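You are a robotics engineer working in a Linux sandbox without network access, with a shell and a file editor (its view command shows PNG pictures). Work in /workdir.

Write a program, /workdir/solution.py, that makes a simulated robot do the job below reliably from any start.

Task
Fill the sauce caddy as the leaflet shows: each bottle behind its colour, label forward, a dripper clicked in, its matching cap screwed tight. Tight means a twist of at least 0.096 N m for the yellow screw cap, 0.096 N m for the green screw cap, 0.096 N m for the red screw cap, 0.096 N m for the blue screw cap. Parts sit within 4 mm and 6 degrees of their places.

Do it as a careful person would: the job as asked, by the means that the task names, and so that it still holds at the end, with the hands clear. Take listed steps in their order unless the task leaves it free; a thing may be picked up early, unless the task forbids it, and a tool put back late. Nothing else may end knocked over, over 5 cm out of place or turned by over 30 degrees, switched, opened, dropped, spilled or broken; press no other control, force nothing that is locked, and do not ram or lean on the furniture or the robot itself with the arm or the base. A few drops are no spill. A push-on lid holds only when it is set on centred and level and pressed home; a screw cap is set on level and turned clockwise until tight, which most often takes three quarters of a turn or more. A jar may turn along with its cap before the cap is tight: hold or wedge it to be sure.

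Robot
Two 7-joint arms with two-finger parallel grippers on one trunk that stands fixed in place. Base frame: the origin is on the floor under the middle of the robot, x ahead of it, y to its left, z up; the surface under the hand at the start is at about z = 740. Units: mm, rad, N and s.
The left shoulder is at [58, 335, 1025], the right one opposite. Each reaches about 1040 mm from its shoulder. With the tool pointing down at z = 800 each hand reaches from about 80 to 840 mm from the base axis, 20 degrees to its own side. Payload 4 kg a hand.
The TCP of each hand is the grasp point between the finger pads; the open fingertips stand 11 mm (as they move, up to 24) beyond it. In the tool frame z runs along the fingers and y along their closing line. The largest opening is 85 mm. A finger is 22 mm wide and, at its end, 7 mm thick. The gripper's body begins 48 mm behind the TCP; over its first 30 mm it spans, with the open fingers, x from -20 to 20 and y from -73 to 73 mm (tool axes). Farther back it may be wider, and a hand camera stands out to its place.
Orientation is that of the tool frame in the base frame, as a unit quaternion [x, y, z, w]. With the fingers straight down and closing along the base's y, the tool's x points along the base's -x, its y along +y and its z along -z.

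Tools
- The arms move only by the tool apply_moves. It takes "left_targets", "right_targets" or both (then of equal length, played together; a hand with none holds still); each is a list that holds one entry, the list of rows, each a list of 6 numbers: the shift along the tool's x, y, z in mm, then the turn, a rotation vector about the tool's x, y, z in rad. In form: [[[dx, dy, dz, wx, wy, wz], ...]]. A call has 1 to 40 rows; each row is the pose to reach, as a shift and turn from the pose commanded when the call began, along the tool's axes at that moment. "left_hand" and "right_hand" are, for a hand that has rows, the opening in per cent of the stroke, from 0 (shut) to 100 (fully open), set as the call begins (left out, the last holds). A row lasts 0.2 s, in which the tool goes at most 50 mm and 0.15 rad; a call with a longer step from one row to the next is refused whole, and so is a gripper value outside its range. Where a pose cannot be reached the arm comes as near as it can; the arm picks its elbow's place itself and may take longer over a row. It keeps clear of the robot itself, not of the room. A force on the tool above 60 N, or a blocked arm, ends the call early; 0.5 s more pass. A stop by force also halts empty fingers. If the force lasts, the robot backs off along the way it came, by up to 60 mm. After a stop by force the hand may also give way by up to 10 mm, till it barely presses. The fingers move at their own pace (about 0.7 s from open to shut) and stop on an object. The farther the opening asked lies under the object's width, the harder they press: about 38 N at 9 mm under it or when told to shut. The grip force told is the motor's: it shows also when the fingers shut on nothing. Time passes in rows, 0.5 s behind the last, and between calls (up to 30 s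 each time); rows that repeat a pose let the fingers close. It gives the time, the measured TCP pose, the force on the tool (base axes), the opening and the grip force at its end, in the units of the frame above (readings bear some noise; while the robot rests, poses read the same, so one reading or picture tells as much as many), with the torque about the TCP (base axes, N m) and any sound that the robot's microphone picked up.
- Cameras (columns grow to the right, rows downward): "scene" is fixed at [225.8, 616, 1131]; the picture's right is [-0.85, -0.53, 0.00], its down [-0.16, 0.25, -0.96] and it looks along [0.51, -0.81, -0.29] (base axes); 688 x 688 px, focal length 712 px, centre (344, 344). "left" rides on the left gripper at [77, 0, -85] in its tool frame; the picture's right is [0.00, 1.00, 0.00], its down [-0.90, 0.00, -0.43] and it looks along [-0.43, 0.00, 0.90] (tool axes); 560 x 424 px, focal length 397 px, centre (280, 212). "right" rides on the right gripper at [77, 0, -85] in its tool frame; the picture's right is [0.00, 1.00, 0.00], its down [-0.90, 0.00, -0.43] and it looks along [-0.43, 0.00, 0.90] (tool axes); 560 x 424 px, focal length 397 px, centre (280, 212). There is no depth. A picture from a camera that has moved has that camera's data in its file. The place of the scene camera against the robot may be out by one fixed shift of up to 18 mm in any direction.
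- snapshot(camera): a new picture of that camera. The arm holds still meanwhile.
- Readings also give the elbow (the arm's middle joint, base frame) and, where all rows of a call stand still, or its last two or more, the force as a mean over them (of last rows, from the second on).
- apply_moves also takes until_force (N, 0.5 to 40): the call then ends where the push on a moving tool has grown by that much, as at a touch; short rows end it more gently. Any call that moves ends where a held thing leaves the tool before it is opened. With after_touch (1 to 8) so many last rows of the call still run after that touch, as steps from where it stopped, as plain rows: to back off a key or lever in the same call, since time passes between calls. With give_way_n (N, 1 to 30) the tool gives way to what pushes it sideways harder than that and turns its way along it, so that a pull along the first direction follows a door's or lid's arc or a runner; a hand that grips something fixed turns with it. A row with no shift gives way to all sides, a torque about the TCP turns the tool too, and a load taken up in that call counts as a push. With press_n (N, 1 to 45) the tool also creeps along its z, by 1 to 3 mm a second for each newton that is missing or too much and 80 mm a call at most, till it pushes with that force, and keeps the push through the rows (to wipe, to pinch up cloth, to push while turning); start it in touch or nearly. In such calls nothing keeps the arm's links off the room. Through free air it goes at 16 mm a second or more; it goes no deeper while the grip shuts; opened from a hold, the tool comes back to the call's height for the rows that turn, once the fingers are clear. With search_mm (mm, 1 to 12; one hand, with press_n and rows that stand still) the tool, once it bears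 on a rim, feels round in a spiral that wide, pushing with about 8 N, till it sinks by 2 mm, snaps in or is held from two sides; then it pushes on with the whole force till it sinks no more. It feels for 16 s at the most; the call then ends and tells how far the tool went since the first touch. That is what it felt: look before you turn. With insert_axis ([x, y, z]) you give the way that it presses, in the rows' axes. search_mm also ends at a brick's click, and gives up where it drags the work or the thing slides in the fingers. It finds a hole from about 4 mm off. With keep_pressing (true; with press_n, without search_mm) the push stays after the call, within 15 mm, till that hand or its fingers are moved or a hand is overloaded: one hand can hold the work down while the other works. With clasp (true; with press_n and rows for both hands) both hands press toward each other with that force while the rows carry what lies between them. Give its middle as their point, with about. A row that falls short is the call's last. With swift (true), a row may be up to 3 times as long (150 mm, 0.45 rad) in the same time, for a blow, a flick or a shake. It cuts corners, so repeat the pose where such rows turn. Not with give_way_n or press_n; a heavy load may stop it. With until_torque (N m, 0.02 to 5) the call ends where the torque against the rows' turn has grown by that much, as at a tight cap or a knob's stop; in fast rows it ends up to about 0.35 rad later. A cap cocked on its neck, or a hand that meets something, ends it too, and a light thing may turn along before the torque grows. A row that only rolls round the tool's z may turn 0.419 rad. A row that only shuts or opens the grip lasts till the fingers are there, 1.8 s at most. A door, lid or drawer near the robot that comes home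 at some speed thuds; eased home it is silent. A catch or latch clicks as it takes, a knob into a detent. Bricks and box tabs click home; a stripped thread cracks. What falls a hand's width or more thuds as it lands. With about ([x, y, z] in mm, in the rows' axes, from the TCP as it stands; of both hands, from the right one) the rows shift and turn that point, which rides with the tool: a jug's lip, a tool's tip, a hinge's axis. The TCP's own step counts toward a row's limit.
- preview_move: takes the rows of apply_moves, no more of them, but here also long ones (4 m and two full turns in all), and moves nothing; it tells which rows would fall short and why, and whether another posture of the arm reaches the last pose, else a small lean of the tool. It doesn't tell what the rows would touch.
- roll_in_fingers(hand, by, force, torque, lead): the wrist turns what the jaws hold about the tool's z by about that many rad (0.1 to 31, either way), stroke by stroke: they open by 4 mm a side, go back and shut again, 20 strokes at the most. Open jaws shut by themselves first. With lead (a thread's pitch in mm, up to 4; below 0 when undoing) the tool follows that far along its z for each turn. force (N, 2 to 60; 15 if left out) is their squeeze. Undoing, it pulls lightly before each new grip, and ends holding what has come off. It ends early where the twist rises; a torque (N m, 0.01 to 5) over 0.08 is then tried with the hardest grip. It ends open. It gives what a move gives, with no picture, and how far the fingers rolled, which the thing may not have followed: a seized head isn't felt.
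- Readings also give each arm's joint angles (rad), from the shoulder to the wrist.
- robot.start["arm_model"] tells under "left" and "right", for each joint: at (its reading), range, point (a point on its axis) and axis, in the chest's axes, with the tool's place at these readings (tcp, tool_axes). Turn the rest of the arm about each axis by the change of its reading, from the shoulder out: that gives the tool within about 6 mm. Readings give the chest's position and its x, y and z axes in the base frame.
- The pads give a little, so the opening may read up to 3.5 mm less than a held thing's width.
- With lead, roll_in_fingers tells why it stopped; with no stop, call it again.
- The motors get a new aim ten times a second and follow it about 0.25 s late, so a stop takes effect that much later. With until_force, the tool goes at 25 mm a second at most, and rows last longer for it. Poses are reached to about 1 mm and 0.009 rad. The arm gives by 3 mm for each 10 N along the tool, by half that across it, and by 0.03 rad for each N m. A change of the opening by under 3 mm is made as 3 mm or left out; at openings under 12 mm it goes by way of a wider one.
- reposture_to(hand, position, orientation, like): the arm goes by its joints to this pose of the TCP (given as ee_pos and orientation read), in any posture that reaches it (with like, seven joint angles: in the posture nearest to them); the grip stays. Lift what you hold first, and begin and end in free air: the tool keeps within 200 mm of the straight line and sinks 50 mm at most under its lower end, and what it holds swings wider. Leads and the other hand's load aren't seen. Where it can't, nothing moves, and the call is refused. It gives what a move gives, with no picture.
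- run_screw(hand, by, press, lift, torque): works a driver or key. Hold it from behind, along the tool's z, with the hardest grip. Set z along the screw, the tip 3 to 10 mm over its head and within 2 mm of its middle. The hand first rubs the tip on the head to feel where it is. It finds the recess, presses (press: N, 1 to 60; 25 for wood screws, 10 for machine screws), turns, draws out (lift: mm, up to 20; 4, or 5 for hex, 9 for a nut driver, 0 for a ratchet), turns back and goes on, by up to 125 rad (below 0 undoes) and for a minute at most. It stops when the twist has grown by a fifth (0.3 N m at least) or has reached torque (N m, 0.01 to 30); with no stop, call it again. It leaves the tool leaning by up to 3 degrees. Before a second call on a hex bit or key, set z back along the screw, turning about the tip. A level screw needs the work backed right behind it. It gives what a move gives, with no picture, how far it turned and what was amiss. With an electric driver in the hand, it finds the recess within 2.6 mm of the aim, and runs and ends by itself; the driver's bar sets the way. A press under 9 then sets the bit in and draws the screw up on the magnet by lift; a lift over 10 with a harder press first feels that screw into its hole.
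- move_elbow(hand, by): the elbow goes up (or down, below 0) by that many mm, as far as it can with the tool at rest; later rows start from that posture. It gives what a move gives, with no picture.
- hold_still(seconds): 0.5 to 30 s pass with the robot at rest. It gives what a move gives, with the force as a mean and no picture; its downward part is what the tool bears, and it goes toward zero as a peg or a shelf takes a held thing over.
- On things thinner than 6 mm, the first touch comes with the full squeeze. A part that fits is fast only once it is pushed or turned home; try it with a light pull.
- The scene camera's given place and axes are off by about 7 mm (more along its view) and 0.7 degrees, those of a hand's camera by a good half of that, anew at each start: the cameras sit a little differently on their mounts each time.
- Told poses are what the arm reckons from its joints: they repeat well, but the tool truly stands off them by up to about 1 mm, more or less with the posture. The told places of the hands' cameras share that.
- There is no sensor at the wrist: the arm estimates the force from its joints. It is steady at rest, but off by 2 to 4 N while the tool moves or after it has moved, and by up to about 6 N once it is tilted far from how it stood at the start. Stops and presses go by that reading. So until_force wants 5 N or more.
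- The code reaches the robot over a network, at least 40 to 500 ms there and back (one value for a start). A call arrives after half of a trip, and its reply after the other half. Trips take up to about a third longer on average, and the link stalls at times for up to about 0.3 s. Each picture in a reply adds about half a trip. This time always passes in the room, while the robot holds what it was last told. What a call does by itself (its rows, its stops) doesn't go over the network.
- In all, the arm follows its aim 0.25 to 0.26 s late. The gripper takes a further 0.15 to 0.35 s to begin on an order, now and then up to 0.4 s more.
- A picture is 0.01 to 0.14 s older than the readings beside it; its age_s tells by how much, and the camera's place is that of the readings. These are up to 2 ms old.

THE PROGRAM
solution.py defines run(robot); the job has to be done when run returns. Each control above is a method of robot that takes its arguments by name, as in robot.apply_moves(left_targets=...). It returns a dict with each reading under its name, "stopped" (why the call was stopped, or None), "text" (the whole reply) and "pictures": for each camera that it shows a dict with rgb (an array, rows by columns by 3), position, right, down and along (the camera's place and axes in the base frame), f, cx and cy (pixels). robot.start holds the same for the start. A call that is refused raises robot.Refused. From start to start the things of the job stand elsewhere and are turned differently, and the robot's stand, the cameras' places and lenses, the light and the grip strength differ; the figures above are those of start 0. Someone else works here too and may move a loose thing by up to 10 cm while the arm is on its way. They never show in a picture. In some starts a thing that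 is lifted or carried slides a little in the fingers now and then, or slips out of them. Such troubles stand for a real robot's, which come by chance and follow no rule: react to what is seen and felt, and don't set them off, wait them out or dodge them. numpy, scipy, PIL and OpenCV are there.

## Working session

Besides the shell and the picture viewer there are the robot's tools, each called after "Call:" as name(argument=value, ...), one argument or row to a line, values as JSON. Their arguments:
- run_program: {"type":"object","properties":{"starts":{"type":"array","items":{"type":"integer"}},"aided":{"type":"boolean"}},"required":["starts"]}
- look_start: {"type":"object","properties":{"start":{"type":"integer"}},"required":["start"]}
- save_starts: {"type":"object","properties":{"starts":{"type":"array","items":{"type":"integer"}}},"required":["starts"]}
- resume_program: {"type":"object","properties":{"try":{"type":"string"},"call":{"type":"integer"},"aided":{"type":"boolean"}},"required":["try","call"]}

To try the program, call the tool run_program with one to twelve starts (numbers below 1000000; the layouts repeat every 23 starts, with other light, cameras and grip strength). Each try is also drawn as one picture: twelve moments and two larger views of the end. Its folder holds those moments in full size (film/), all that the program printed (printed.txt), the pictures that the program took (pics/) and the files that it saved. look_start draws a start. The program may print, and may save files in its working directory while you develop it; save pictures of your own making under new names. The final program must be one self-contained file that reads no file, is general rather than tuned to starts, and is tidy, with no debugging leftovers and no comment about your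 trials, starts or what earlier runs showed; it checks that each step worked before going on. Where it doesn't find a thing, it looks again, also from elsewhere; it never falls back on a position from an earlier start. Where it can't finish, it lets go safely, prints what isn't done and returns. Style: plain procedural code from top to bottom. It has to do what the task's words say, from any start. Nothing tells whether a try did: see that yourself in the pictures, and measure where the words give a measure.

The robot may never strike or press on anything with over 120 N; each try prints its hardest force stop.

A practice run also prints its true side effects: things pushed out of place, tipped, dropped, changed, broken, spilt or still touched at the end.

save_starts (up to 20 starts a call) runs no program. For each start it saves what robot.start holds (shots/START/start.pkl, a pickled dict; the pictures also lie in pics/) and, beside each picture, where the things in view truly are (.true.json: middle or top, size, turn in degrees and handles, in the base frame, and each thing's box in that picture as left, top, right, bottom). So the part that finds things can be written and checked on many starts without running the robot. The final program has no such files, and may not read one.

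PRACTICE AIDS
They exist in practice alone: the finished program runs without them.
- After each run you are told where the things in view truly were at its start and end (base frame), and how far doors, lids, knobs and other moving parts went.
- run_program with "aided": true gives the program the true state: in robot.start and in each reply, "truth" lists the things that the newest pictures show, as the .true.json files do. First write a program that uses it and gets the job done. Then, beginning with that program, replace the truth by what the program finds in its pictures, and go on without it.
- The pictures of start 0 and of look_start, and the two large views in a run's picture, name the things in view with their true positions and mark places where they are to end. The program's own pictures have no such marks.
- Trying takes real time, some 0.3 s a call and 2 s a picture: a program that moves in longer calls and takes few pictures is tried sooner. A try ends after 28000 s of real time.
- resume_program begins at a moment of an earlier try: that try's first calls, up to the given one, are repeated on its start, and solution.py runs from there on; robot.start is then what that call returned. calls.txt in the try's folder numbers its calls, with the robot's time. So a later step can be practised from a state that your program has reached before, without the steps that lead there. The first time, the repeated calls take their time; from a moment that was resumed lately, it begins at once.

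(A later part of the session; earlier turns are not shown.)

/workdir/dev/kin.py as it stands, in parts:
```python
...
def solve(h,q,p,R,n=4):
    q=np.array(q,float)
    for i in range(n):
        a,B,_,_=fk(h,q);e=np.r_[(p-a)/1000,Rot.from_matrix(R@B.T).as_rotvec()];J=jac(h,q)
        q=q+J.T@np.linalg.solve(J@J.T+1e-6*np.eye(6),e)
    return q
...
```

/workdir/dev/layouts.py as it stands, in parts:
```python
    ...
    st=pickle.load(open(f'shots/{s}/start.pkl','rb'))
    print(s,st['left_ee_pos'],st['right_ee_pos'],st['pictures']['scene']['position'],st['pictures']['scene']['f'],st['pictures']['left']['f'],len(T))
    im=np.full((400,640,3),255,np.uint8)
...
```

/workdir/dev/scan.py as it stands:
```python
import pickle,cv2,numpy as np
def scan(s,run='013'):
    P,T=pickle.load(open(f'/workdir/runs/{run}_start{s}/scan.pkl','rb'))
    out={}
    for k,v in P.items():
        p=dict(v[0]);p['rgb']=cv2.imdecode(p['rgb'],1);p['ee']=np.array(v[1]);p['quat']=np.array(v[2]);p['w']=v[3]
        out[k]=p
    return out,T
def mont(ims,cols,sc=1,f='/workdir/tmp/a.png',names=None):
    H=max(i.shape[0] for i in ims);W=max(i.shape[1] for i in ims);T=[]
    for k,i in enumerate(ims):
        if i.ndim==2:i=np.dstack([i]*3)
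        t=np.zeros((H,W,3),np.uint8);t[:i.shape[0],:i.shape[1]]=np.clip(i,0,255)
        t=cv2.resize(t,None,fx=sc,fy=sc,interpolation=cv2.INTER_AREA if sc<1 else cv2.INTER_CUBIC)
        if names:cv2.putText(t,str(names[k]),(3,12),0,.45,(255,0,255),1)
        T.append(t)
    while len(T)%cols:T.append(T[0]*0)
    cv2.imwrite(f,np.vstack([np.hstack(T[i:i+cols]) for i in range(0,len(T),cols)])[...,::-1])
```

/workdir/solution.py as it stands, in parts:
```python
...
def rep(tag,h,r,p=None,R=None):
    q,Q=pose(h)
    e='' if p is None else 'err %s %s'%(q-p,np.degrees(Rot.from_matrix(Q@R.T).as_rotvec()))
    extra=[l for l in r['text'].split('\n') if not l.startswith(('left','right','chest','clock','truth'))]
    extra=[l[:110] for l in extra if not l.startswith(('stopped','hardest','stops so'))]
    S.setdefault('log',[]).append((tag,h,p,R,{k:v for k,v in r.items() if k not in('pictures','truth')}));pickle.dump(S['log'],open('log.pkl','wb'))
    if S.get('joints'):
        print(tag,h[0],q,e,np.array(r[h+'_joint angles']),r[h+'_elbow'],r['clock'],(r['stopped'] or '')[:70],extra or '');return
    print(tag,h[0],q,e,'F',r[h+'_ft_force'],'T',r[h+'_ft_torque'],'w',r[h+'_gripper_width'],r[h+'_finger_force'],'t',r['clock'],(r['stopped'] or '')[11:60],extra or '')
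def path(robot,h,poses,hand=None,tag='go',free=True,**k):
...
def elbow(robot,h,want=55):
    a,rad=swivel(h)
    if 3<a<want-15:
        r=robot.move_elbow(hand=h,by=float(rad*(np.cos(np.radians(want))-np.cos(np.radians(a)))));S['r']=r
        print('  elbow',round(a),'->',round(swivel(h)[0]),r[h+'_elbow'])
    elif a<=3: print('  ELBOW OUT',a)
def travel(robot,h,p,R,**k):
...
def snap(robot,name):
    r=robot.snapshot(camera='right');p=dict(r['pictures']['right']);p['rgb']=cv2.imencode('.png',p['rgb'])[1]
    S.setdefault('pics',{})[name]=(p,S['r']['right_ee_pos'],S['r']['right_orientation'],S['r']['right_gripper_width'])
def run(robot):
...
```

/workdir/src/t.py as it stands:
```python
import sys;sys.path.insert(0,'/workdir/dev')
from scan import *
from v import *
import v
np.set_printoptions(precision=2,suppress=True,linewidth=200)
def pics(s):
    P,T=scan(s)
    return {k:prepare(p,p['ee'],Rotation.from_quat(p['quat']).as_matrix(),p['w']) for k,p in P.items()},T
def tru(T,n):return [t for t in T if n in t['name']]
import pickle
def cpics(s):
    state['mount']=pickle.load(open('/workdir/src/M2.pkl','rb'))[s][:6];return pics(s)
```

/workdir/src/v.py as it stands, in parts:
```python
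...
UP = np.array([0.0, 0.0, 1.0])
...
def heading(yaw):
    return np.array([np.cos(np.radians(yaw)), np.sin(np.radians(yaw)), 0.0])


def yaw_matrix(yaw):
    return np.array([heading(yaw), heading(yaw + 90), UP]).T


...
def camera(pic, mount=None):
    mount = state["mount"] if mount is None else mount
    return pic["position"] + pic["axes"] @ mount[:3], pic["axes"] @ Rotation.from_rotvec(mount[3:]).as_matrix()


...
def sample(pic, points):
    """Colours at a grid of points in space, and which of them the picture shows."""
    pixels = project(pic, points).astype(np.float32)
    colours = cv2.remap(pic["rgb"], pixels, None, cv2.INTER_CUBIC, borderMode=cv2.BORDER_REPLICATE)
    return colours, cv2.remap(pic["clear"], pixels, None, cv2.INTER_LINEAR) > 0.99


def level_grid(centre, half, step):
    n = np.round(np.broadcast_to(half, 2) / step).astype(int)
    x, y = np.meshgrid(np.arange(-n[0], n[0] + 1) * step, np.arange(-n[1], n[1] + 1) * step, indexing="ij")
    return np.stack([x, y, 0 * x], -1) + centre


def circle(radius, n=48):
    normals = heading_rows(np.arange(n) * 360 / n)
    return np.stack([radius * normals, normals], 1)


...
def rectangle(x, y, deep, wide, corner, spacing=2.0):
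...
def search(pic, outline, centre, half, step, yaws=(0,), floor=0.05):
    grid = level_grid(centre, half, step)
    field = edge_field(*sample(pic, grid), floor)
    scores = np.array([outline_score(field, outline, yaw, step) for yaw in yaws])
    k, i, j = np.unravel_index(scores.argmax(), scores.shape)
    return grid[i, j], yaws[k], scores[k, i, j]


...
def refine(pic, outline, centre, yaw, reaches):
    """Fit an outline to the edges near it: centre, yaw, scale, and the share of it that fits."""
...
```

```bash
cd /workdir/src; cat > t8.py <<'E'
from t import *
SQ=rectangle(0,0,40,40,7,1.5)
for s in range(1,9):
    P,T=cpics(s)
    for b in tru(T,'bottle'):
        p=P[b['name']];c=np.r_[b['centre'][:2],110.+740]
        q,_,sc=search(p,np.concatenate([circle(6.1),circle(10.6)]),c,25,.6)
        r=refine(p,circle(10.6),q,0,(1.5,.8))
        q2,y,sc2=search(p,SQ,r[0]-30*UP,30,.6,np.arange(-45,45,3))
        r2=refine(p,SQ,q2,y,(2.5,2))
        d=[]
        for k in range(4):
            g=level_grid([-20.2,0,0],(1.5,9),.3)@yaw_matrix(r2[1]+90*k).T+np.r_[r[0][:2],820]
            d.append(sample(p,g)[0].max(2).mean(1))
        d=np.log(np.array(d)+10);e=(np.median(d,0)-d)
        print(s,b['name'][:3],round(sc,2),round(sc2,2),(r[0]-c)[:2],(r2[0]-r[0])[:2],'%.3f %.3f %.2f'%(r[2],r2[2],r2[3]),'yaw %.1f'%(r2[1]-b['yaw']-90),e[:,3:8].mean(1),d.min(1)-d.min())
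E
python t8.py
```

```text
1 yel 0.88 0.9 [-0.97  0.42] [0.11 0.96] 1.018 1.018 0.75 yaw 0.5 [ 0.21  0.27 -0.1  -0.23] [0.   0.45 0.75 0.98]
1 gre 0.86 0.82 [ 0.2  -0.12] [0.52 0.3 ] 1.006 1.053 0.76 yaw 0.1 [ 0.8   0.17 -0.17 -0.32] [0.   1.15 1.51 1.62]
1 red 0.91 0.88 [-0.34  0.33] [0.85 0.23] 1.021 1.052 0.88 yaw -0.0 [ 0.41  0.28 -0.13 -0.19] [0.   0.6  1.12 1.18]
1 blu 0.96 0.92 [-0.79 -0.06] [-0.24 -0.85] 1.031 1.002 0.94 yaw 0.4 [ 0.37  0.22 -0.05 -0.29] [0.  0.9 1.  0.6]
2 yel 0.85 0.9 [-0.55  0.18] [0.68 0.95] 1.023 1.020 0.74 yaw 0.2 [ 0.17  0.18 -0.01 -0.2 ] [0.   0.56 0.69 1.05]
2 gre 0.84 0.89 [-0.1  -0.13] [0.56 0.24] 0.999 1.048 0.87 yaw -0.3 [ 0.81  0.16 -0.16 -0.33] [0.   1.12 1.49 1.75]
2 red 0.91 0.91 [ 0.39 -0.11] [0.63 0.19] 1.016 1.044 0.85 yaw 0.1 [ 0.37  0.19 -0.18 -0.2 ] [0.   0.39 0.79 0.6 ]
2 blu 0.93 0.9 [ 0.42 -0.53] [0.46 0.2 ] 1.007 1.050 1.00 yaw -0.3 [ 0.62  0.18 -0.17 -0.29] [0.   0.8  0.97 0.99]
3 yel 0.87 0.94 [-0.66  1.21] [0.89 1.33] 1.004 1.016 0.78 yaw 0.3 [ 0.51  0.24 -0.2  -0.25] [0.   0.74 1.22 1.14]
3 gre 0.86 0.89 [-0.26  0.59] [0.05 0.77] 0.970 1.049 0.97 yaw -0.3 [ 0.58  0.12 -0.12 -0.12] [0.   0.52 1.03 1.06]
3 red 0.91 0.89 [-0.13  0.87] [0.35 0.44] 1.008 1.050 0.97 yaw 0.0 [ 0.83  0.08 -0.08 -0.34] [0.   0.98 1.21 1.39]
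3 blu 0.96 0.86 [0.01 1.2 ] [0.29 0.38] 1.009 1.047 0.96 yaw -0.5 [ 0.51 -0.05  0.03 -0.3 ] [0.   0.65 0.54 0.75]
4 yel 0.89 0.94 [-0.31  1.13] [1.01 1.15] 1.028 1.020 0.81 yaw 0.2 [ 0.39  0.27 -0.12 -0.22] [0.   0.46 0.89 0.87]
4 gre 0.89 0.9 [-0.01  0.15] [1.04 0.17] 1.013 1.053 0.87 yaw -0.5 [ 0.44  0.25 -0.06 -0.24] [0.   1.33 1.73 1.84]
4 red 0.92 0.9 [0.2  1.01] [-0.12 -0.86] 1.032 1.003 0.82 yaw 0.2 [ 0.61  0.3  -0.13 -0.22] [0.   1.22 1.66 1.36]
4 blu 0.95 0.92 [0.17 0.39] [-0.94 -0.28] 1.011 1.008 0.78 yaw 0.4 [ 0.98  0.13 -0.13 -0.33] [0.   1.33 1.45 1.53]
5 yel 0.86 0.93 [-1.5   0.34] [1.11 1.3 ] 1.027 1.015 0.87 yaw -0.0 [ 0.17  0.38 -0.08 -0.17] [0.   0.43 0.9  0.9 ]
5 gre 0.87 0.88 [0.02 0.47] [0.47 0.16] 0.999 1.052 0.93 yaw -0.1 [ 0.6   0.15 -0.15 -0.26] [0.   0.87 1.16 1.38]
5 red 0.93 0.89 [0.08 1.18] [0.36 0.24] 1.003 1.045 0.85 yaw 0.1 [ 0.36  0.17 -0.1  -0.4 ] [0.   0.68 1.02 1.14]
5 blu 0.92 0.91 [-0.4   0.85] [ 0.16 -0.88] 1.040 1.000 0.93 yaw 0.3 [ 0.03  0.2   0.04 -0.38] [0.14 0.37 0.34 0.  ]
6 yel 0.83 0.89 [-1.59  1.88] [1.16 1.18] 1.023 1.016 0.79 yaw 0.0 [ 0.16  0.22 -0.15 -0.14] [0.   0.03 0.44 0.33]
6 gre 0.86 0.84 [-0.85  1.71] [0.67 0.46] 1.007 1.044 0.88 yaw 0.3 [ 0.15  0.1  -0.1  -0.23] [0.   0.06 0.3  0.24]
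6 red 0.9 0.85 [-1.22  1.3 ] [0.6  0.47] 1.018 1.048 0.96 yaw -0.5 [ 0.25  0.15 -0.14 -0.19] [0.   0.2  0.58 0.57]
6 blu 0.93 0.83 [-0.5   1.72] [0.28 0.53] 1.014 1.050 0.97 yaw 0.6 [ 0.13  0.03 -0.14 -0.01] [0.13 0.06 0.18 0.  ]
7 yel 0.81 0.91 [-0.33 -1.01] [1.64 0.82] 1.047 1.025 0.85 yaw -0.4 [ 0.26  0.47 -0.19 -0.16] [0.31 0.   0.91 0.82]
7 gre 0.86 0.86 [ 0.14 -1.32] [ 0.44 -0.  ] 1.012 1.055 0.85 yaw 0.3 [ 0.39  0.19 -0.18 -0.28] [0.   0.37 0.7  0.91]
7 red 0.91 0.9 [-1.35 -1.01] [1.19 0.03] 1.034 1.056 1.00 yaw 0.1 [ 0.28  0.36 -0.1  -0.21] [0.   0.22 0.81 0.81]
7 blu 0.92 0.89 [-0.81 -0.74] [-0.16 -0.85] 1.058 1.010 0.85 yaw 0.6 [-0.07  0.2  -0.04  0.03] [0.41 0.26 0.35 0.  ]
8 yel 0.82 0.89 [-0.89 -0.74] [0.36 0.9 ] 1.028 1.020 0.81 yaw 0.2 [ 0.18  0.2  -0.09 -0.18] [0.   0.13 0.39 0.63]
8 gre 0.87 0.83 [-0.16 -0.45] [1.01 0.22] 1.008 1.051 0.99 yaw -0.7 [ 0.18  0.29 -0.1  -0.24] [0.   0.33 0.71 0.73]
8 red 0.9 0.88 [-1.07 -0.86] [0.77 0.08] 1.032 1.049 0.99 yaw -0.1 [ 0.15  0.11 -0.02 -0.25] [0.   0.28 0.43 0.66]
8 blu 0.94 0.92 [-0.3  -0.33] [ 0.32 -1.09] 1.033 1.003 0.79 yaw -0.4 [ 0.3   0.18 -0.11 -0.32] [0.   0.33 0.49 0.25]
```

```bash
cd /workdir/src; cat > t9.py <<'E'
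from t import *
ims=[]
for s in (1,3,6,8):
    P,T=cpics(s)
    for b in tru(T,'bottle'):
        c=np.r_[b['centre'][:2],740.]
        for k in(0,1,3):
            yaw=b['yaw']+90+90*k;n=-heading(yaw)
            best=max(P.values(),key=lambda p:(camera(p)[0]-c-21*n-50*UP)@n/np.linalg.norm(camera(p)[0]-c-50*UP)*sample(p,(c+21*n+50*UP)[None,None])[1].all())
            u,z=np.meshgrid(np.arange(21,-21,-.4),np.arange(90,0,-.4))
            ims.append(sample(best,c+21*n+u[...,None]*heading(yaw+90)+z[...,None]*UP)[0]*1.3)
for im in ims:im[::25,:4]=255
mont(ims,12,1.2)
E
python t9.py
```

```text
(no output)
```

View /workdir/tmp/a.png

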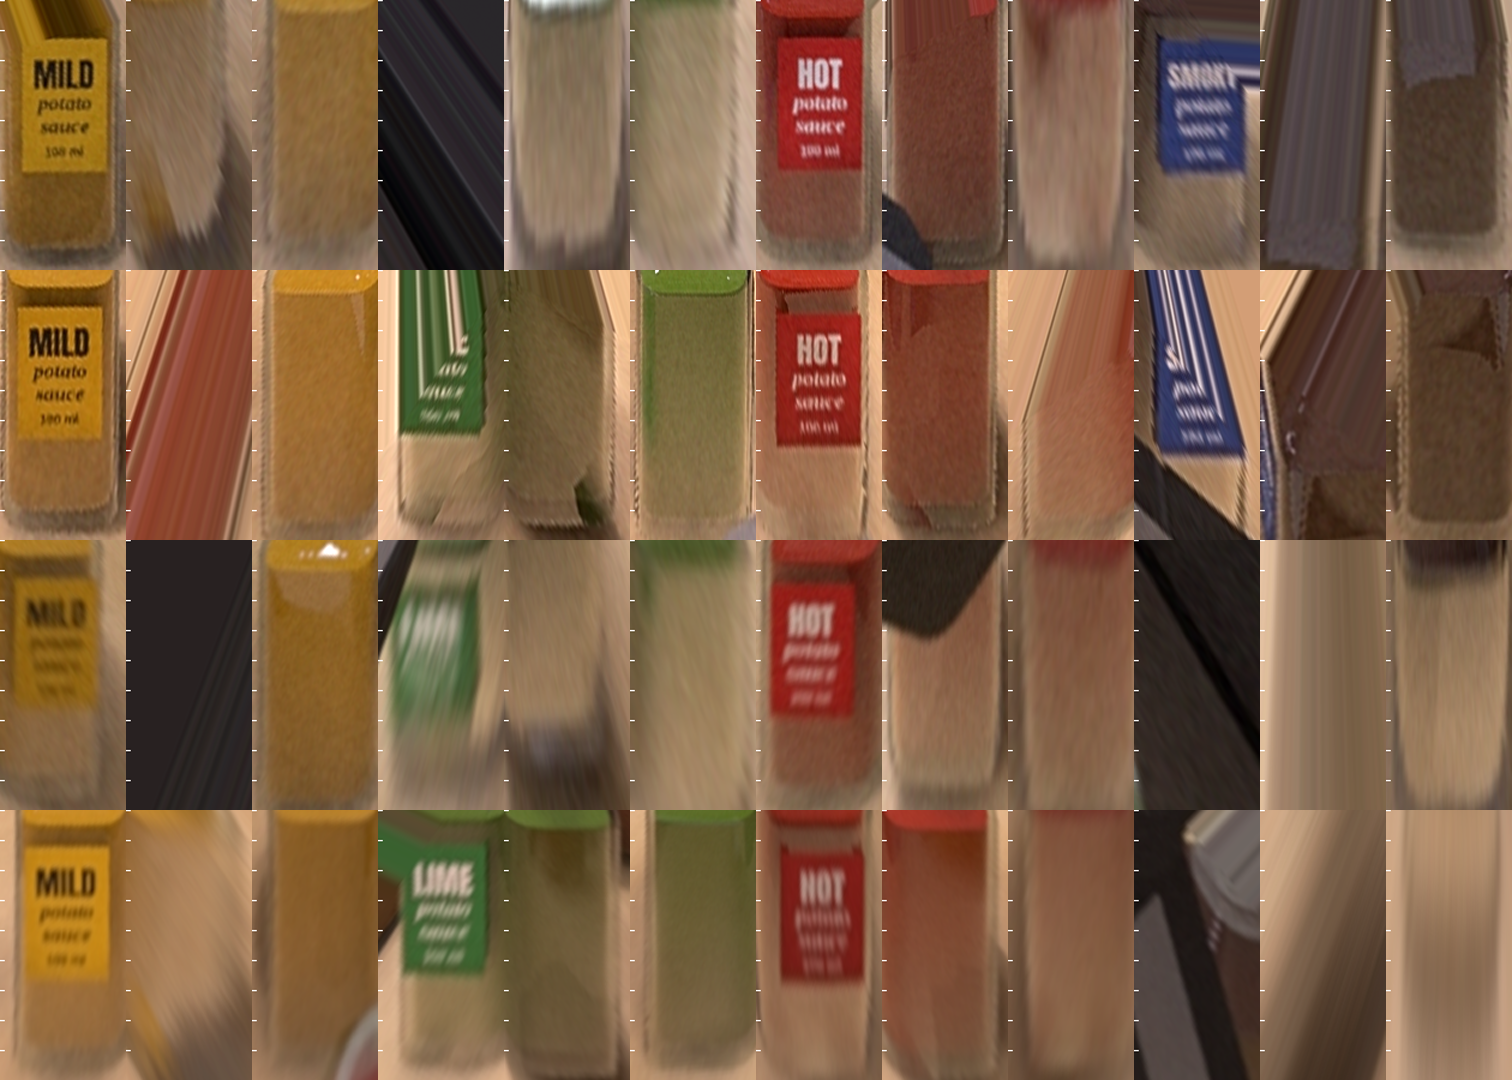

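```bash
cd /workdir/src; cat > main.py <<'E'
"""Fill the sauce caddy: bottles into their pockets, drippers clicked in, caps screwed tight.

The right hand does the work. It leans forward to reach the caddy, with its camera on top and
looking down at what it grips. Positions are in mm along the base axes, with z counted from the
table top. Angles are in degrees. A check that fails raises RuntimeError, and the step is tried again.
"""
import cv2
import numpy as np
from scipy import ndimage
from scipy.optimize import least_squares, linear_sum_assignment
from scipy.spatial.transform import Rotation

UP = np.array([0.0, 0.0, 1.0])
COLOURS = ("yellow", "green", "red", "blue")

# The arm and the room.
SHOULDER = np.array([58.0, -335.0, 1025.0])
WRIST_LENGTH = 309.5
WRIST_SPAN = (270, 722)
WRIST_LIMIT_Y = -365
PITCHES = (42, 45, 48, 51, 54, 57)
TRANSIT = 215
HOVER = 170

# The parts.
CADDY_TOP = 36
POCKET_FLOOR = 10
POCKET_SIDES = (102, 34, -34, -102)
BOTTLE_SHOULDER = 80
BOTTLE_RING = 109
BOTTLE_TOP = 116
NECK_TOP = POCKET_FLOOR + BOTTLE_TOP
DRIPPER_IN_STAND = 32
DRIPPER_LENGTH = 24
DRIPPER_TOP = NECK_TOP + 16
CAP_HEIGHT = 34
THREAD_START = NECK_TOP + 26
THREAD_PITCH = 3
CAP_TOP = NECK_TOP + 20.5

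# Grips: the TCP's height, how far it stays behind the part's axis, the opening and the part's width.
GRIPS = {"bottle": (77, 7, 56, 42), "neck": (124, 6, 34, 20.5), "dripper": (44.5, 8, 24, 13.5),
         "cap": (38, 6, 42, 28.5)}

# Colours as (red against green, blue against both), relative to the table's wood.
TAG_TINTS = np.array([[0.02, -0.85], [-0.7, 0.07], [0.85, -0.22], [-0.42, 0.97]])
CAP_TINTS = np.array([[0.02, -0.42], [-0.5, 0.16], [0.47, 0.0], [-0.26, 0.68]])
SAUCE_TINTS = np.array([[0.1, -0.58], [-0.28, -0.04], [0.52, -0.16], [0.03, 0.1]])
WHITE_TINT = np.array([-0.13, 0.26])

state = {}


# ---------------------------------------------------------------- geometry

def heading(yaw):
    return np.array([np.cos(np.radians(yaw)), np.sin(np.radians(yaw)), 0.0])


def yaw_matrix(yaw):
    return np.array([heading(yaw), heading(yaw + 90), UP]).T


def attitude(yaw, pitch):
    """The tool's axes with the fingers leaning by pitch from straight down toward yaw."""
    return yaw_matrix(yaw) @ Rotation.from_euler("y", -pitch, degrees=True).as_matrix() @ np.diag([1.0, -1, -1])


def at_height(point, z):
    return np.array([point[0], point[1], z], float)


def apart(a, b):
    return np.hypot(a[0] - b[0], a[1] - b[1])


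def wrapped(angle, period=360):
    return (angle + period / 2) % period - period / 2


def circle(radius, n=48):
    """An outline: rows of (point, outward normal)."""
    normals = np.array([heading(360 * i / n) for i in range(n)])
    return np.stack([radius * normals, normals], 1)


def rectangle(x, y, deep, wide, corner, spacing=2.0):
    rows = []
    for side in range(4):
        out, along = heading(90 * side), heading(90 * side + 90)
        reach, length = (deep, wide) if side % 2 == 0 else (wide, deep)
        for t in np.linspace(-1, 1, max(3, int((length - 2 * corner) / spacing))):
            rows.append([[x, y, 0] + out * reach / 2 + along * t * (length / 2 - corner), out])
    return np.array(rows)


def turned(outline, yaw):
    return (outline @ yaw_matrix(yaw).T).transpose(1, 0, 2)


def level_grid(centre, half, step):
    n = np.round(np.broadcast_to(half, 2) / step).astype(int)
    x, y = np.meshgrid(np.arange(-n[0], n[0] + 1) * step, np.arange(-n[1], n[1] + 1) * step, indexing="ij")
    return np.stack([x, y, 0 * x], -1) + centre


TAGS = np.concatenate([rectangle(-34, y, 14, 44, 2) for y in POCKET_SIDES])
POCKETS = np.concatenate([rectangle(8, y, 43, 43, 7) for y in POCKET_SIDES])
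CADDY = np.concatenate([TAGS, POCKETS, rectangle(0, 0, 110, 290, 6, 3)])
SQUARE = rectangle(0, 0, 40.5, 40.5, 7, 1.5)
RING = circle(10.8)
NECK = np.concatenate([circle(6.1), RING])
CAP = circle(14.25)
HOLE = circle(1.7, 24)
NOZZLE = np.concatenate([HOLE, circle(6.5)])


def hand_boxes(opening):
    """The hand as boxes in the tool frame: rows of (one corner, the opposite corner), fingers first."""
    h = opening / 2
    tip = np.interp(h, [0, 12, 21, 26, 42.5], [24, 23.2, 21, 19.3, 11])
    half = np.array([[[-11, h, tip - 8], [11, h + 8, tip]],
                     [[-11, h, tip - 42], [11, h + 14, tip - 7]],
                     [[-14, h - 3, tip - 60], [14, h + 32, tip - 41]],
                     [[-20, 0, -60], [20, h + 38, -48]],
                     [[-20, 0, -95], [20, 73, -60]],
                     [[-55, 0, -160], [0, 30, -95]]])
    return np.stack([half, half * [1, -1, 1]], 1).reshape(-1, 2, 3)


def clearance(tcp, tool, opening, posts):
    """The gap between the hand and upright posts, given as rows of (x, y, radius, top)."""
    if not len(posts):
        return np.inf
    steps = np.stack(np.meshgrid(*[np.linspace(0, 1, n) for n in (5, 5, 7)]), -1).reshape(-1, 3)
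    points = np.concatenate([a + steps * (b - a) for a, b in hand_boxes(opening)]) @ tool.T + tcp
    posts = np.array(posts)
    beside = np.linalg.norm(points[:, None, :2] - posts[:, :2], axis=2) - posts[:, 2]
    return np.maximum(beside, points[:, 2:] - posts[:, 3]).min()


def reachable(tcp, tool):
    wrist = tcp - WRIST_LENGTH * tool[:, 2]
    span = np.linalg.norm(wrist + state["level"] * UP - SHOULDER)
    return WRIST_SPAN[0] < span < WRIST_SPAN[1] and wrist[1] > WRIST_LIMIT_Y


def natural_yaw(point):
    return 0.7 * np.degrees(np.arctan2(point[1] - SHOULDER[1], point[0] - SHOULDER[0]))


def grip_point(kind, point, yaw):
    return at_height(point, GRIPS[kind][0]) - GRIPS[kind][1] * heading(yaw)


def in_caddy(ahead, side, z):
    centre, yaw = state["caddy"]
    return at_height(centre + yaw_matrix(yaw) @ [ahead, side, 0], z)


def pocket(colour, z):
    return in_caddy(8, state["sides"][colour], z)


def bottle_posts(point, foot=0):
    return [[point[0], point[1], radius, foot + top] for radius, top in ((27, 83), (20, 93), (11.5, BOTTLE_TOP))]


def table_posts(skip=None):
    """All that is known to stand on the table, but for what stands at skip."""
    posts = [[*in_caddy(x, y, 0)[:2], 20, CADDY_TOP] for x in (-39, 0, 39) for y in np.linspace(-129, 129, 12)]
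    posts += [[*point[:2], 14.5, CAP_HEIGHT] for point in state["caps"].values()]
    for point in state["drippers"]:
        posts += [[*point[:2], 7, DRIPPER_IN_STAND], [*point[:2], 32, 16]]
    for point, _ in state["bottles"].values():
        posts += bottle_posts(point)
    return [post for post in posts if skip is None or apart(post, skip) > 8]


# ---------------------------------------------------------------- moving

def tool_pose():
    reply = state["reply"]
    return reply["right_ee_pos"] - state["level"] * UP, Rotation.from_quat(reply["right_orientation"]).as_matrix()


def opening():
    return state["reply"]["right_gripper_width"]


def rows_from(tcp, tool, poses):
    return [[np.r_[(p - tcp) @ tool, Rotation.from_matrix(tool.T @ r).as_rotvec()].tolist() for p, r in poses]]


def line(start, end, step, ease=False):
    """Poses from start to end, at most step mm and 0.13 rad apart."""
    twist = Rotation.from_matrix(start[1].T @ end[1]).as_rotvec()
    n = max(np.linalg.norm(end[0] - start[0]) / step, np.linalg.norm(twist) / 0.13, 1) * (1.5 if ease else 1)
    t = np.linspace(0, 1, int(np.ceil(n)) + 1)[1:]
    return [(start[0] + s * (end[0] - start[0]), start[1] @ Rotation.from_rotvec(s * twist).as_matrix())
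            for s in (t * t * (3 - 2 * t) if ease else t)]


def play(robot, origin, poses, width=None, **options):
    """Run through poses. The origin is the measured pose in free air and the last aim in contact."""
    if width is not None:
        options["right_hand"] = float(np.clip(width / 0.85, 0, 100))
    reply = robot.apply_moves(right_targets=rows_from(*origin, poses), **options)
    state["reply"] = reply
    state["aim"] = tool_pose() if reply["stopped"] else poses[-1]
    if state["held"] and opening() < GRIPS[state["held"]["kind"]][3] - 4.5:
        kind, state["held"] = state["held"]["kind"], None
        raise RuntimeError(f"the {kind} slipped out of the fingers")
    if reply["stopped"] and "until_force" not in options:
        raise RuntimeError(f"the arm was stopped: {reply['stopped']}")
    return reply


def move(robot, tcp, tool=None, step=40, width=None):
    start = tool_pose()
    play(robot, start, line(start, (tcp, start[1] if tool is None else tool), step, ease=True), width)
    if np.linalg.norm(tool_pose()[0] - tcp) > 6:
        raise RuntimeError("the arm fell short of its aim")


def set_fingers(robot, width):
    play(robot, state["aim"], [state["aim"]] * 4, width)


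def tuck_elbow(robot):
    """Keep the elbow swung inward, away from the wall on the right."""
    tcp, tool = tool_pose()
    axis = tcp + state["level"] * UP - WRIST_LENGTH * tool[:, 2] - SHOULDER
    axis /= np.linalg.norm(axis)
    elbow = state["reply"]["right_elbow"] - SHOULDER
    elbow -= axis * (elbow @ axis)
    inward = np.cross(UP, axis) / np.linalg.norm(np.cross(UP, axis))
    swivel = np.arctan2(elbow @ inward, elbow @ np.cross(axis, inward))
    if swivel < 0.05: note("ELBOW OUT", np.degrees(swivel))  #D
    if 0.05 < swivel < 0.7:
        by = np.linalg.norm(elbow) * (np.cos(0.96) - np.cos(swivel))
        state["reply"] = robot.move_elbow(hand="right", by=float(by))


def rise(robot, height=TRANSIT):
    tcp, _ = tool_pose()
    if tcp[2] < height - 3:
        move(robot, at_height(tcp, height))


def travel(robot, tcp, tool, width=None):
    """Go to a pose from above, crossing the table over everything that stands on it."""
    height = TRANSIT if state["held"] or state["capped"] else HOVER
    rise(robot, height)
    start, end = tool_pose(), (at_height(tcp, max(tcp[2], height)), tool)
    twist = Rotation.from_matrix(start[1].T @ tool).as_rotvec()
    legs = int(np.ceil(max(np.linalg.norm(end[0] - start[0]) / 170, np.linalg.norm(twist) / 0.55, 0.1)))
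    for s in np.arange(1, legs + 1) / legs:
        move(robot, start[0] + s * (end[0] - start[0]), start[1] @ Rotation.from_rotvec(s * twist).as_matrix(),
             width=width)
        tuck_elbow(robot)
    if tcp[2] < height:
        move(robot, tcp, tool)


def settle(robot, tcp, tool):
    """Come down to a pose in shrinking steps, each of which takes out the error of the one before."""
    for above, step in ((12, 30), (5, 6), (0, 4)):
        move(robot, tcp + above * UP, tool, step)
    note("settle", tool_pose()[0] - tcp, np.degrees(Rotation.from_matrix(tool_pose()[1] @ tool.T).as_rotvec()))  #D


def lower_to_touch(robot, depth, force=7, step=2.0):
    """Go straight down until the hand or its load bears on something; tell whether it did."""
    start = tool_pose()
    poses = line(start, (start[0] - depth * UP, start[1]), max(step, depth / 38))
    return bool(play(robot, start, poses, until_force=force)["stopped"])


def take(robot, kind):
    set_fingers(robot, 0)
    if abs(opening() - GRIPS[kind][3]) > 3.5:
        width = opening()
        set_fingers(robot, GRIPS[kind][2])
        raise RuntimeError(f"the fingers closed to {width} mm instead of on the {kind}")
    state["held"] = {"kind": kind, "from": tool_pose()}


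def release(robot, width):
    state["held"] = None
    set_fingers(robot, width)
    move(robot, tool_pose()[0] + 25 * UP, step=15)


def set_down(robot, tcp, tool):
    travel(robot, at_height(tcp, TRANSIT), tool)
    move(robot, tcp + 20 * UP, tool, 25)
    lower_to_touch(robot, 30, 6)
    release(robot, GRIPS[state["held"]["kind"]][2])


def let_go(robot):
    """Put what the hand holds back where it came from, and lift the hand clear."""
    if state["held"]:
        set_down(robot, *state["held"]["from"])
    elif state["reply"]["right_finger_force"] > 5:
        state["aim"] = tool_pose()
        release(robot, opening() + 9)
    rise(robot)


def get_ready(robot):
    """Park the left hand and roll the right one so that its camera comes out on top."""
    start = (robot.start["left_ee_pos"] * np.ones(3), Rotation.from_quat(robot.start["left_orientation"]).as_matrix())
    robot.apply_moves(left_targets=rows_from(*start, line(start, (np.array([300, 330, 1200]), start[1]), 40)))
    for _ in range(2):
        rows = [[0, 0, 0, 0, 0, np.pi / 8 * i] for i in range(1, 5)]
        state["reply"] = robot.apply_moves(right_targets=[rows], right_hand=100)


# ---------------------------------------------------------------- pictures

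def camera(pic, mount=None):
    mount = state["mount"] if mount is None else mount
    position = pic["position"] + pic["axes"] @ mount[:3] - state["level"] * UP
    return position, pic["axes"] @ Rotation.from_rotvec(mount[3:]).as_matrix()


def project(pic, points, mount=None):
    position, axes = camera(pic, mount)
    q = (points - position) @ axes
    return q[..., :2] / np.maximum(q[..., 2:], 1.0) * pic["f"] + pic["centre"]


def mask_fingers(pic):
    hidden = np.zeros(pic["rgb"].shape[:2], np.uint8)
    for box in hand_boxes(pic["opening"])[:8]:
        corners = np.stack(np.meshgrid(*box.T), -1).reshape(-1, 3) @ pic["tool"].T + pic["tcp"]
        cv2.fillConvexPoly(hidden, cv2.convexHull(np.round(project(pic, corners)).astype(np.int32)), 1)
    pic["clear"] = 1 - cv2.dilate(hidden, np.ones((3, 3), np.uint8)).astype(np.float32)


def look(robot):
    raw = robot.snapshot(camera="right")["pictures"]["right"]
    left, _, right = np.linalg.svd(np.array([raw["right"], raw["down"], raw["along"]], float).T)
    tcp, tool = tool_pose()
    pic = {"rgb": np.asarray(raw["rgb"], np.float32), "position": np.array(raw["position"], float),
           "axes": left @ right, "f": raw["f"], "centre": np.array([raw["cx"], raw["cy"]]) - 0.5,
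           "tcp": tcp, "tool": tool, "opening": opening()}
    mask_fingers(pic)
    state["eye"] = (camera(pic)[0] - tcp) @ tool
    keep(pic)  #D
    return pic


def look_from(robot, point, height, yaw, pitch, width=85):
    """Take a picture with the camera straight over a point and the TCP at a height."""
    for turn in sorted(range(-60, 61, 5), key=abs):
        tool = attitude(yaw + turn, pitch)
        tcp = at_height(point - tool @ state["eye"], height)
        if reachable(tcp, tool):
            travel(robot, tcp, tool, None if state["held"] else width)
            return look(robot)
    raise RuntimeError("the camera cannot get there")


def sample(pic, points):
    """The colours at a grid of points in space, and which of them the picture shows."""
    pixels = project(pic, points).astype(np.float32)
    colours = cv2.remap(pic["rgb"], pixels, None, cv2.INTER_CUBIC, borderMode=cv2.BORDER_REPLICATE)
    return np.maximum(colours, 0), cv2.remap(pic["clear"], pixels, None, cv2.INTER_LINEAR) > 0.99


def tint(pics, points):
    """The usual colour at some points, whatever the light; infinite where no picture shows them."""
    shown = [colours[seen] for colours, seen in (sample(pic, points.reshape(1, -1, 3)) for pic in pics)]
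    red, green, blue = np.log(np.concatenate(shown) + 12).T
    if not len(red):
        return np.full(2, np.inf)
    return np.median([red - green, blue - (red + green) / 2], axis=1) - state["wood"]


def nearest_colour(value, tints):
    misses = np.linalg.norm(tints - value, axis=1)
    return COLOURS[misses.argmin()] if misses.min() < 0.3 else None


def edge_field(colours, seen):
    """The direction of the edge at each point, as a doubled angle, fading out where edges are faint."""
    gx = ndimage.gaussian_filter(colours, (1, 1, 0), order=(1, 0, 0))
    gy = ndimage.gaussian_filter(colours, (1, 1, 0), order=(0, 1, 0))
    faint = 0.04 * (ndimage.gaussian_filter(colours.mean(2), 2) + 25)
    scale = ndimage.binary_erosion(seen, iterations=2) / ((gx ** 2 + gy ** 2).sum(2) + faint ** 2)
    return np.float32([(gx ** 2 - gy ** 2).sum(2) * scale, (2 * gx * gy).sum(2) * scale])


def outline_score(field, outline, yaw, step):
    """For each place, how well the edges around it follow an outline: 1 at best."""
    points, normals = turned(outline, yaw)
    cells = np.round(points[:, :2] / step).astype(int)
    reach = np.abs(cells).max(0)
    score = 0
    for part, weight in zip(field, (normals[:, 0] ** 2 - normals[:, 1] ** 2, 2 * normals[:, 0] * normals[:, 1])):
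        kernel = np.zeros(2 * reach + 1, np.float32)
        np.add.at(kernel, tuple((cells + reach).T), weight / len(cells))
        score = score + cv2.filter2D(part, -1, kernel, borderType=cv2.BORDER_CONSTANT)
    return score


def search(pic, outline, centre, within, step, yaws=(0,)):
    """The best place and yaw for a level outline near a centre, and its score."""
    grid = level_grid(centre, within + np.linalg.norm(outline[:, 0], axis=1).max() + 4 * step, step)
    field = edge_field(*sample(pic, grid))
    near = np.linalg.norm(grid - centre, axis=2) <= within
    scores = np.array([outline_score(field, outline, yaw, step) * near for yaw in yaws])
    k, i, j = np.unravel_index(scores.argmax(), scores.shape)
    return grid[i, j], yaws[k], scores[k, i, j]


def edge_offsets(pic, points, normals, reach):
    """How far along each normal the strongest edge lies, and whether there is one."""
    t = np.linspace(-reach, reach, 25)
    colours, seen = sample(pic, points[:, None] + t[:, None] * normals[:, None])
    slope = np.linalg.norm(ndimage.gaussian_filter1d(colours, 1.5, axis=1, order=1, mode="nearest"), axis=2)
    best = slope.argmax(1)
    k = np.clip(best, 2, len(t) - 3)
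    a, b, c = (slope[np.arange(len(k)), k + d] for d in (-1, 0, 1))
    offsets = t[k] + (t[1] - t[0]) * np.clip(0.5 * (c - a) / np.maximum(2 * b - a - c, 1e-6), -1, 1)
    return offsets, seen.all(1) & (k == best)


def refine(pic, outline, centre, yaw, reaches):
    """Fit a level outline to the edges near it; gives its centre, yaw and scale."""
    centre, scale = np.array(centre, float), 1.0
    for reach in reaches:
        arms, normals = turned(outline, yaw)
        offsets, good = edge_offsets(pic, centre + scale * arms, normals, reach)
        rows = np.c_[normals[:, :2], np.cross(arms, normals)[:, 2], (arms * normals).sum(1)]
        weight = good * 1.0
        for _ in range(6):
            change = np.linalg.solve(rows.T * weight @ rows + 0.01 * np.eye(4), rows.T * weight @ offsets)
            weight = good / (1 + ((offsets - rows @ change) / (0.15 * reach)) ** 2)
        centre[:2] += change[:2]
        yaw += np.degrees(change[2])
        scale += change[3]
    return centre, yaw, scale


def true_place(pic, centre, scale):
    """Where an outline stands that looked larger by scale than it is."""
    eye = camera(pic)[0]
    return eye + (centre - eye) / scale


# ---------------------------------------------------------------- finding the parts

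SURVEY = ((600, -280, 0, 36), (720, -290, 0, 25), (720, -110, 5, 25), (700, 70, 20, 28), (580, 110, 20, 28),
          (580, -90, 10, 28))
NEAR_SURVEY = ((590, -140, 10, 30), (590, 0, 15, 30), (590, 140, 20, 30))


def survey(robot, views, shift=0):
    return [look_from(robot, np.array([x + shift, y + shift, 0]), 290 - shift, yaw, pitch)
            for x, y, yaw, pitch in views]


def spot(pics, outline, z, least):
    """The places on the table, best first, where the pictures agree on a round outline at a height."""
    grid = level_grid(np.array([690, -80, z]), (190, 380), 1)
    total, count = 0, 0
    for pic in pics:
        colours, seen = sample(pic, grid)
        weight = ndimage.minimum_filter(seen, 15)
        total = total + weight * outline_score(edge_field(colours, seen), outline, 0, 1)
        count = count + weight
    score = total / (count + 0.4)
    peaks = (score == ndimage.maximum_filter(score, 31)) & (score > least)
    note("spot", z, [(int(p[0]), int(p[1]), round(float(s), 2)) for s, p in sorted(zip(score[peaks], grid[peaks].tolist()), reverse=True)[:8]])  #D
    return list(grid[peaks][np.argsort(-score[peaks])])


def spot_small_parts(pics):
    state["caps"] = {}
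    for point in spot(pics, CAP, CAP_HEIGHT, 0.33):
        colour = nearest_colour(tint(pics, point + circle(9)[:, 0]), CAP_TINTS)
        if colour:
            state["caps"].setdefault(colour, point)
    state["drippers"] = [point for point in spot(pics, NOZZLE, DRIPPER_IN_STAND, 0.33)
                         if np.linalg.norm(tint(pics, point + circle(4.2)[:, 0]) - WHITE_TINT) < 0.13][:4]
    note("small", state["caps"], state["drippers"])  #D


def see_caddy(pic, centre, within, yaws):
    """The caddy's centre, yaw and apparent scale in a picture, or None."""
    centre, yaw, score = search(pic, CADDY, at_height(centre, CADDY_TOP), within, 2, yaws)
    note("caddy score", score)  #D
    return refine(pic, TAGS, centre, yaw, (4, 2.5, 2)) if score > 0.25 else None


def tag_misses(pics):
    """For each pocket's tag, how far its colour lies from each of the four."""
    tints = [tint(pics, in_caddy(-34, side, CADDY_TOP) + circle(4)[:, 0]) for side in POCKET_SIDES]
    return np.linalg.norm(np.array(tints)[:, None] - TAG_TINTS, axis=2)


def find_caddy(pics):
    """Find the caddy in the picture that shows it best, and read the order of its colours."""
    yaws = np.arange(-44, 45, 2)
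    found = [search(pic, CADDY, np.array([750, 0, CADDY_TOP]), 190, 2, yaws) for pic in pics]
    best = np.argmax([score for _, _, score in found])
    state["caddy"] = refine(pics[best], TAGS, *found[best][:2], (4, 2.5, 2))[:2]
    misses = np.minimum(tag_misses(pics), 9)
    pockets, colours = linear_sum_assignment(misses)
    note("find caddy", state["caddy"], found[best][2], misses[pockets, colours])  #D
    if found[best][2] < 0.35 or misses[pockets, colours].max() > 0.5:
        raise RuntimeError("the caddy was not found")
    state["sides"] = {COLOURS[c]: POCKET_SIDES[p] for p, c in zip(pockets, colours)}


def edge_misses(pic, points, tangents, pixels, mount):
    at = project(pic, points, mount)
    along, off = project(pic, points + tangents, mount) - at, pixels - at
    return (along[:, 0] * off[:, 1] - along[:, 1] * off[:, 0]) / np.linalg.norm(along, axis=1)


def see_fingers(pics):
    """The straight edges of the open finger pads: a blend of the pictures, points, tangents and pixels."""
    pic = dict(pics[0], rgb=np.mean([p["rgb"] for p in pics], 0), clear=np.ones_like(pics[0]["clear"]))
    half = pic["opening"] / 2
    rows = [[[-11, half, z], [0, -1, 0], [0, 0, 1]] for z in np.linspace(-6, 4, 12)]
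    rows += [[[x, half, 11], [0, -1, 0], [1, 0, 0]] for x in np.linspace(-5, 5, 12)]
    points, normals, tangents = (np.concatenate([rows, np.array(rows) * [1, -1, 1]]) @ pic["tool"].T).transpose(1, 0, 2)
    shifts = np.stack(np.meshgrid(*[np.arange(-13, 14)] * 3), -1).reshape(-1, 1, 3) + pic["tcp"]
    outside, inside = (np.log(sample(pic, points + shifts + d * normals)[0].mean(2) + 12) for d in (0.6, -0.6))
    points = points + pic["tcp"]
    near = points - pic["tcp"] + shifts[(outside - inside).sum(1).argmax()]
    offsets, good = edge_offsets(pic, near, normals, 2)
    return pic, points[good], tangents[good], project(pic, near + offsets[:, None] * normals)[good]


def calibrate(pics):
    """Work out how the camera sits on its mount, and the table's height, from the fingers and the tags."""
    centre, yaw = state["caddy"]
    views = []
    for pic in pics:
        seen = see_caddy(pic, centre, 14, yaw + np.arange(-1, 2))
        if seen:
            arms, normals = turned(TAGS, seen[1])
            offsets, good = edge_offsets(pic, seen[0] + seen[2] * arms, normals, 2)
            views.append((pic, TAGS[good], project(pic, seen[0] + seen[2] * arms + offsets[:, None] * normals)[good]))
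    fingers = see_fingers(pics)

    def misses(x):
        parts = [4 * edge_misses(*fingers, x[:6])]
        for pic, outline, pixels in views:
            arms, normals = turned(outline, x[9])
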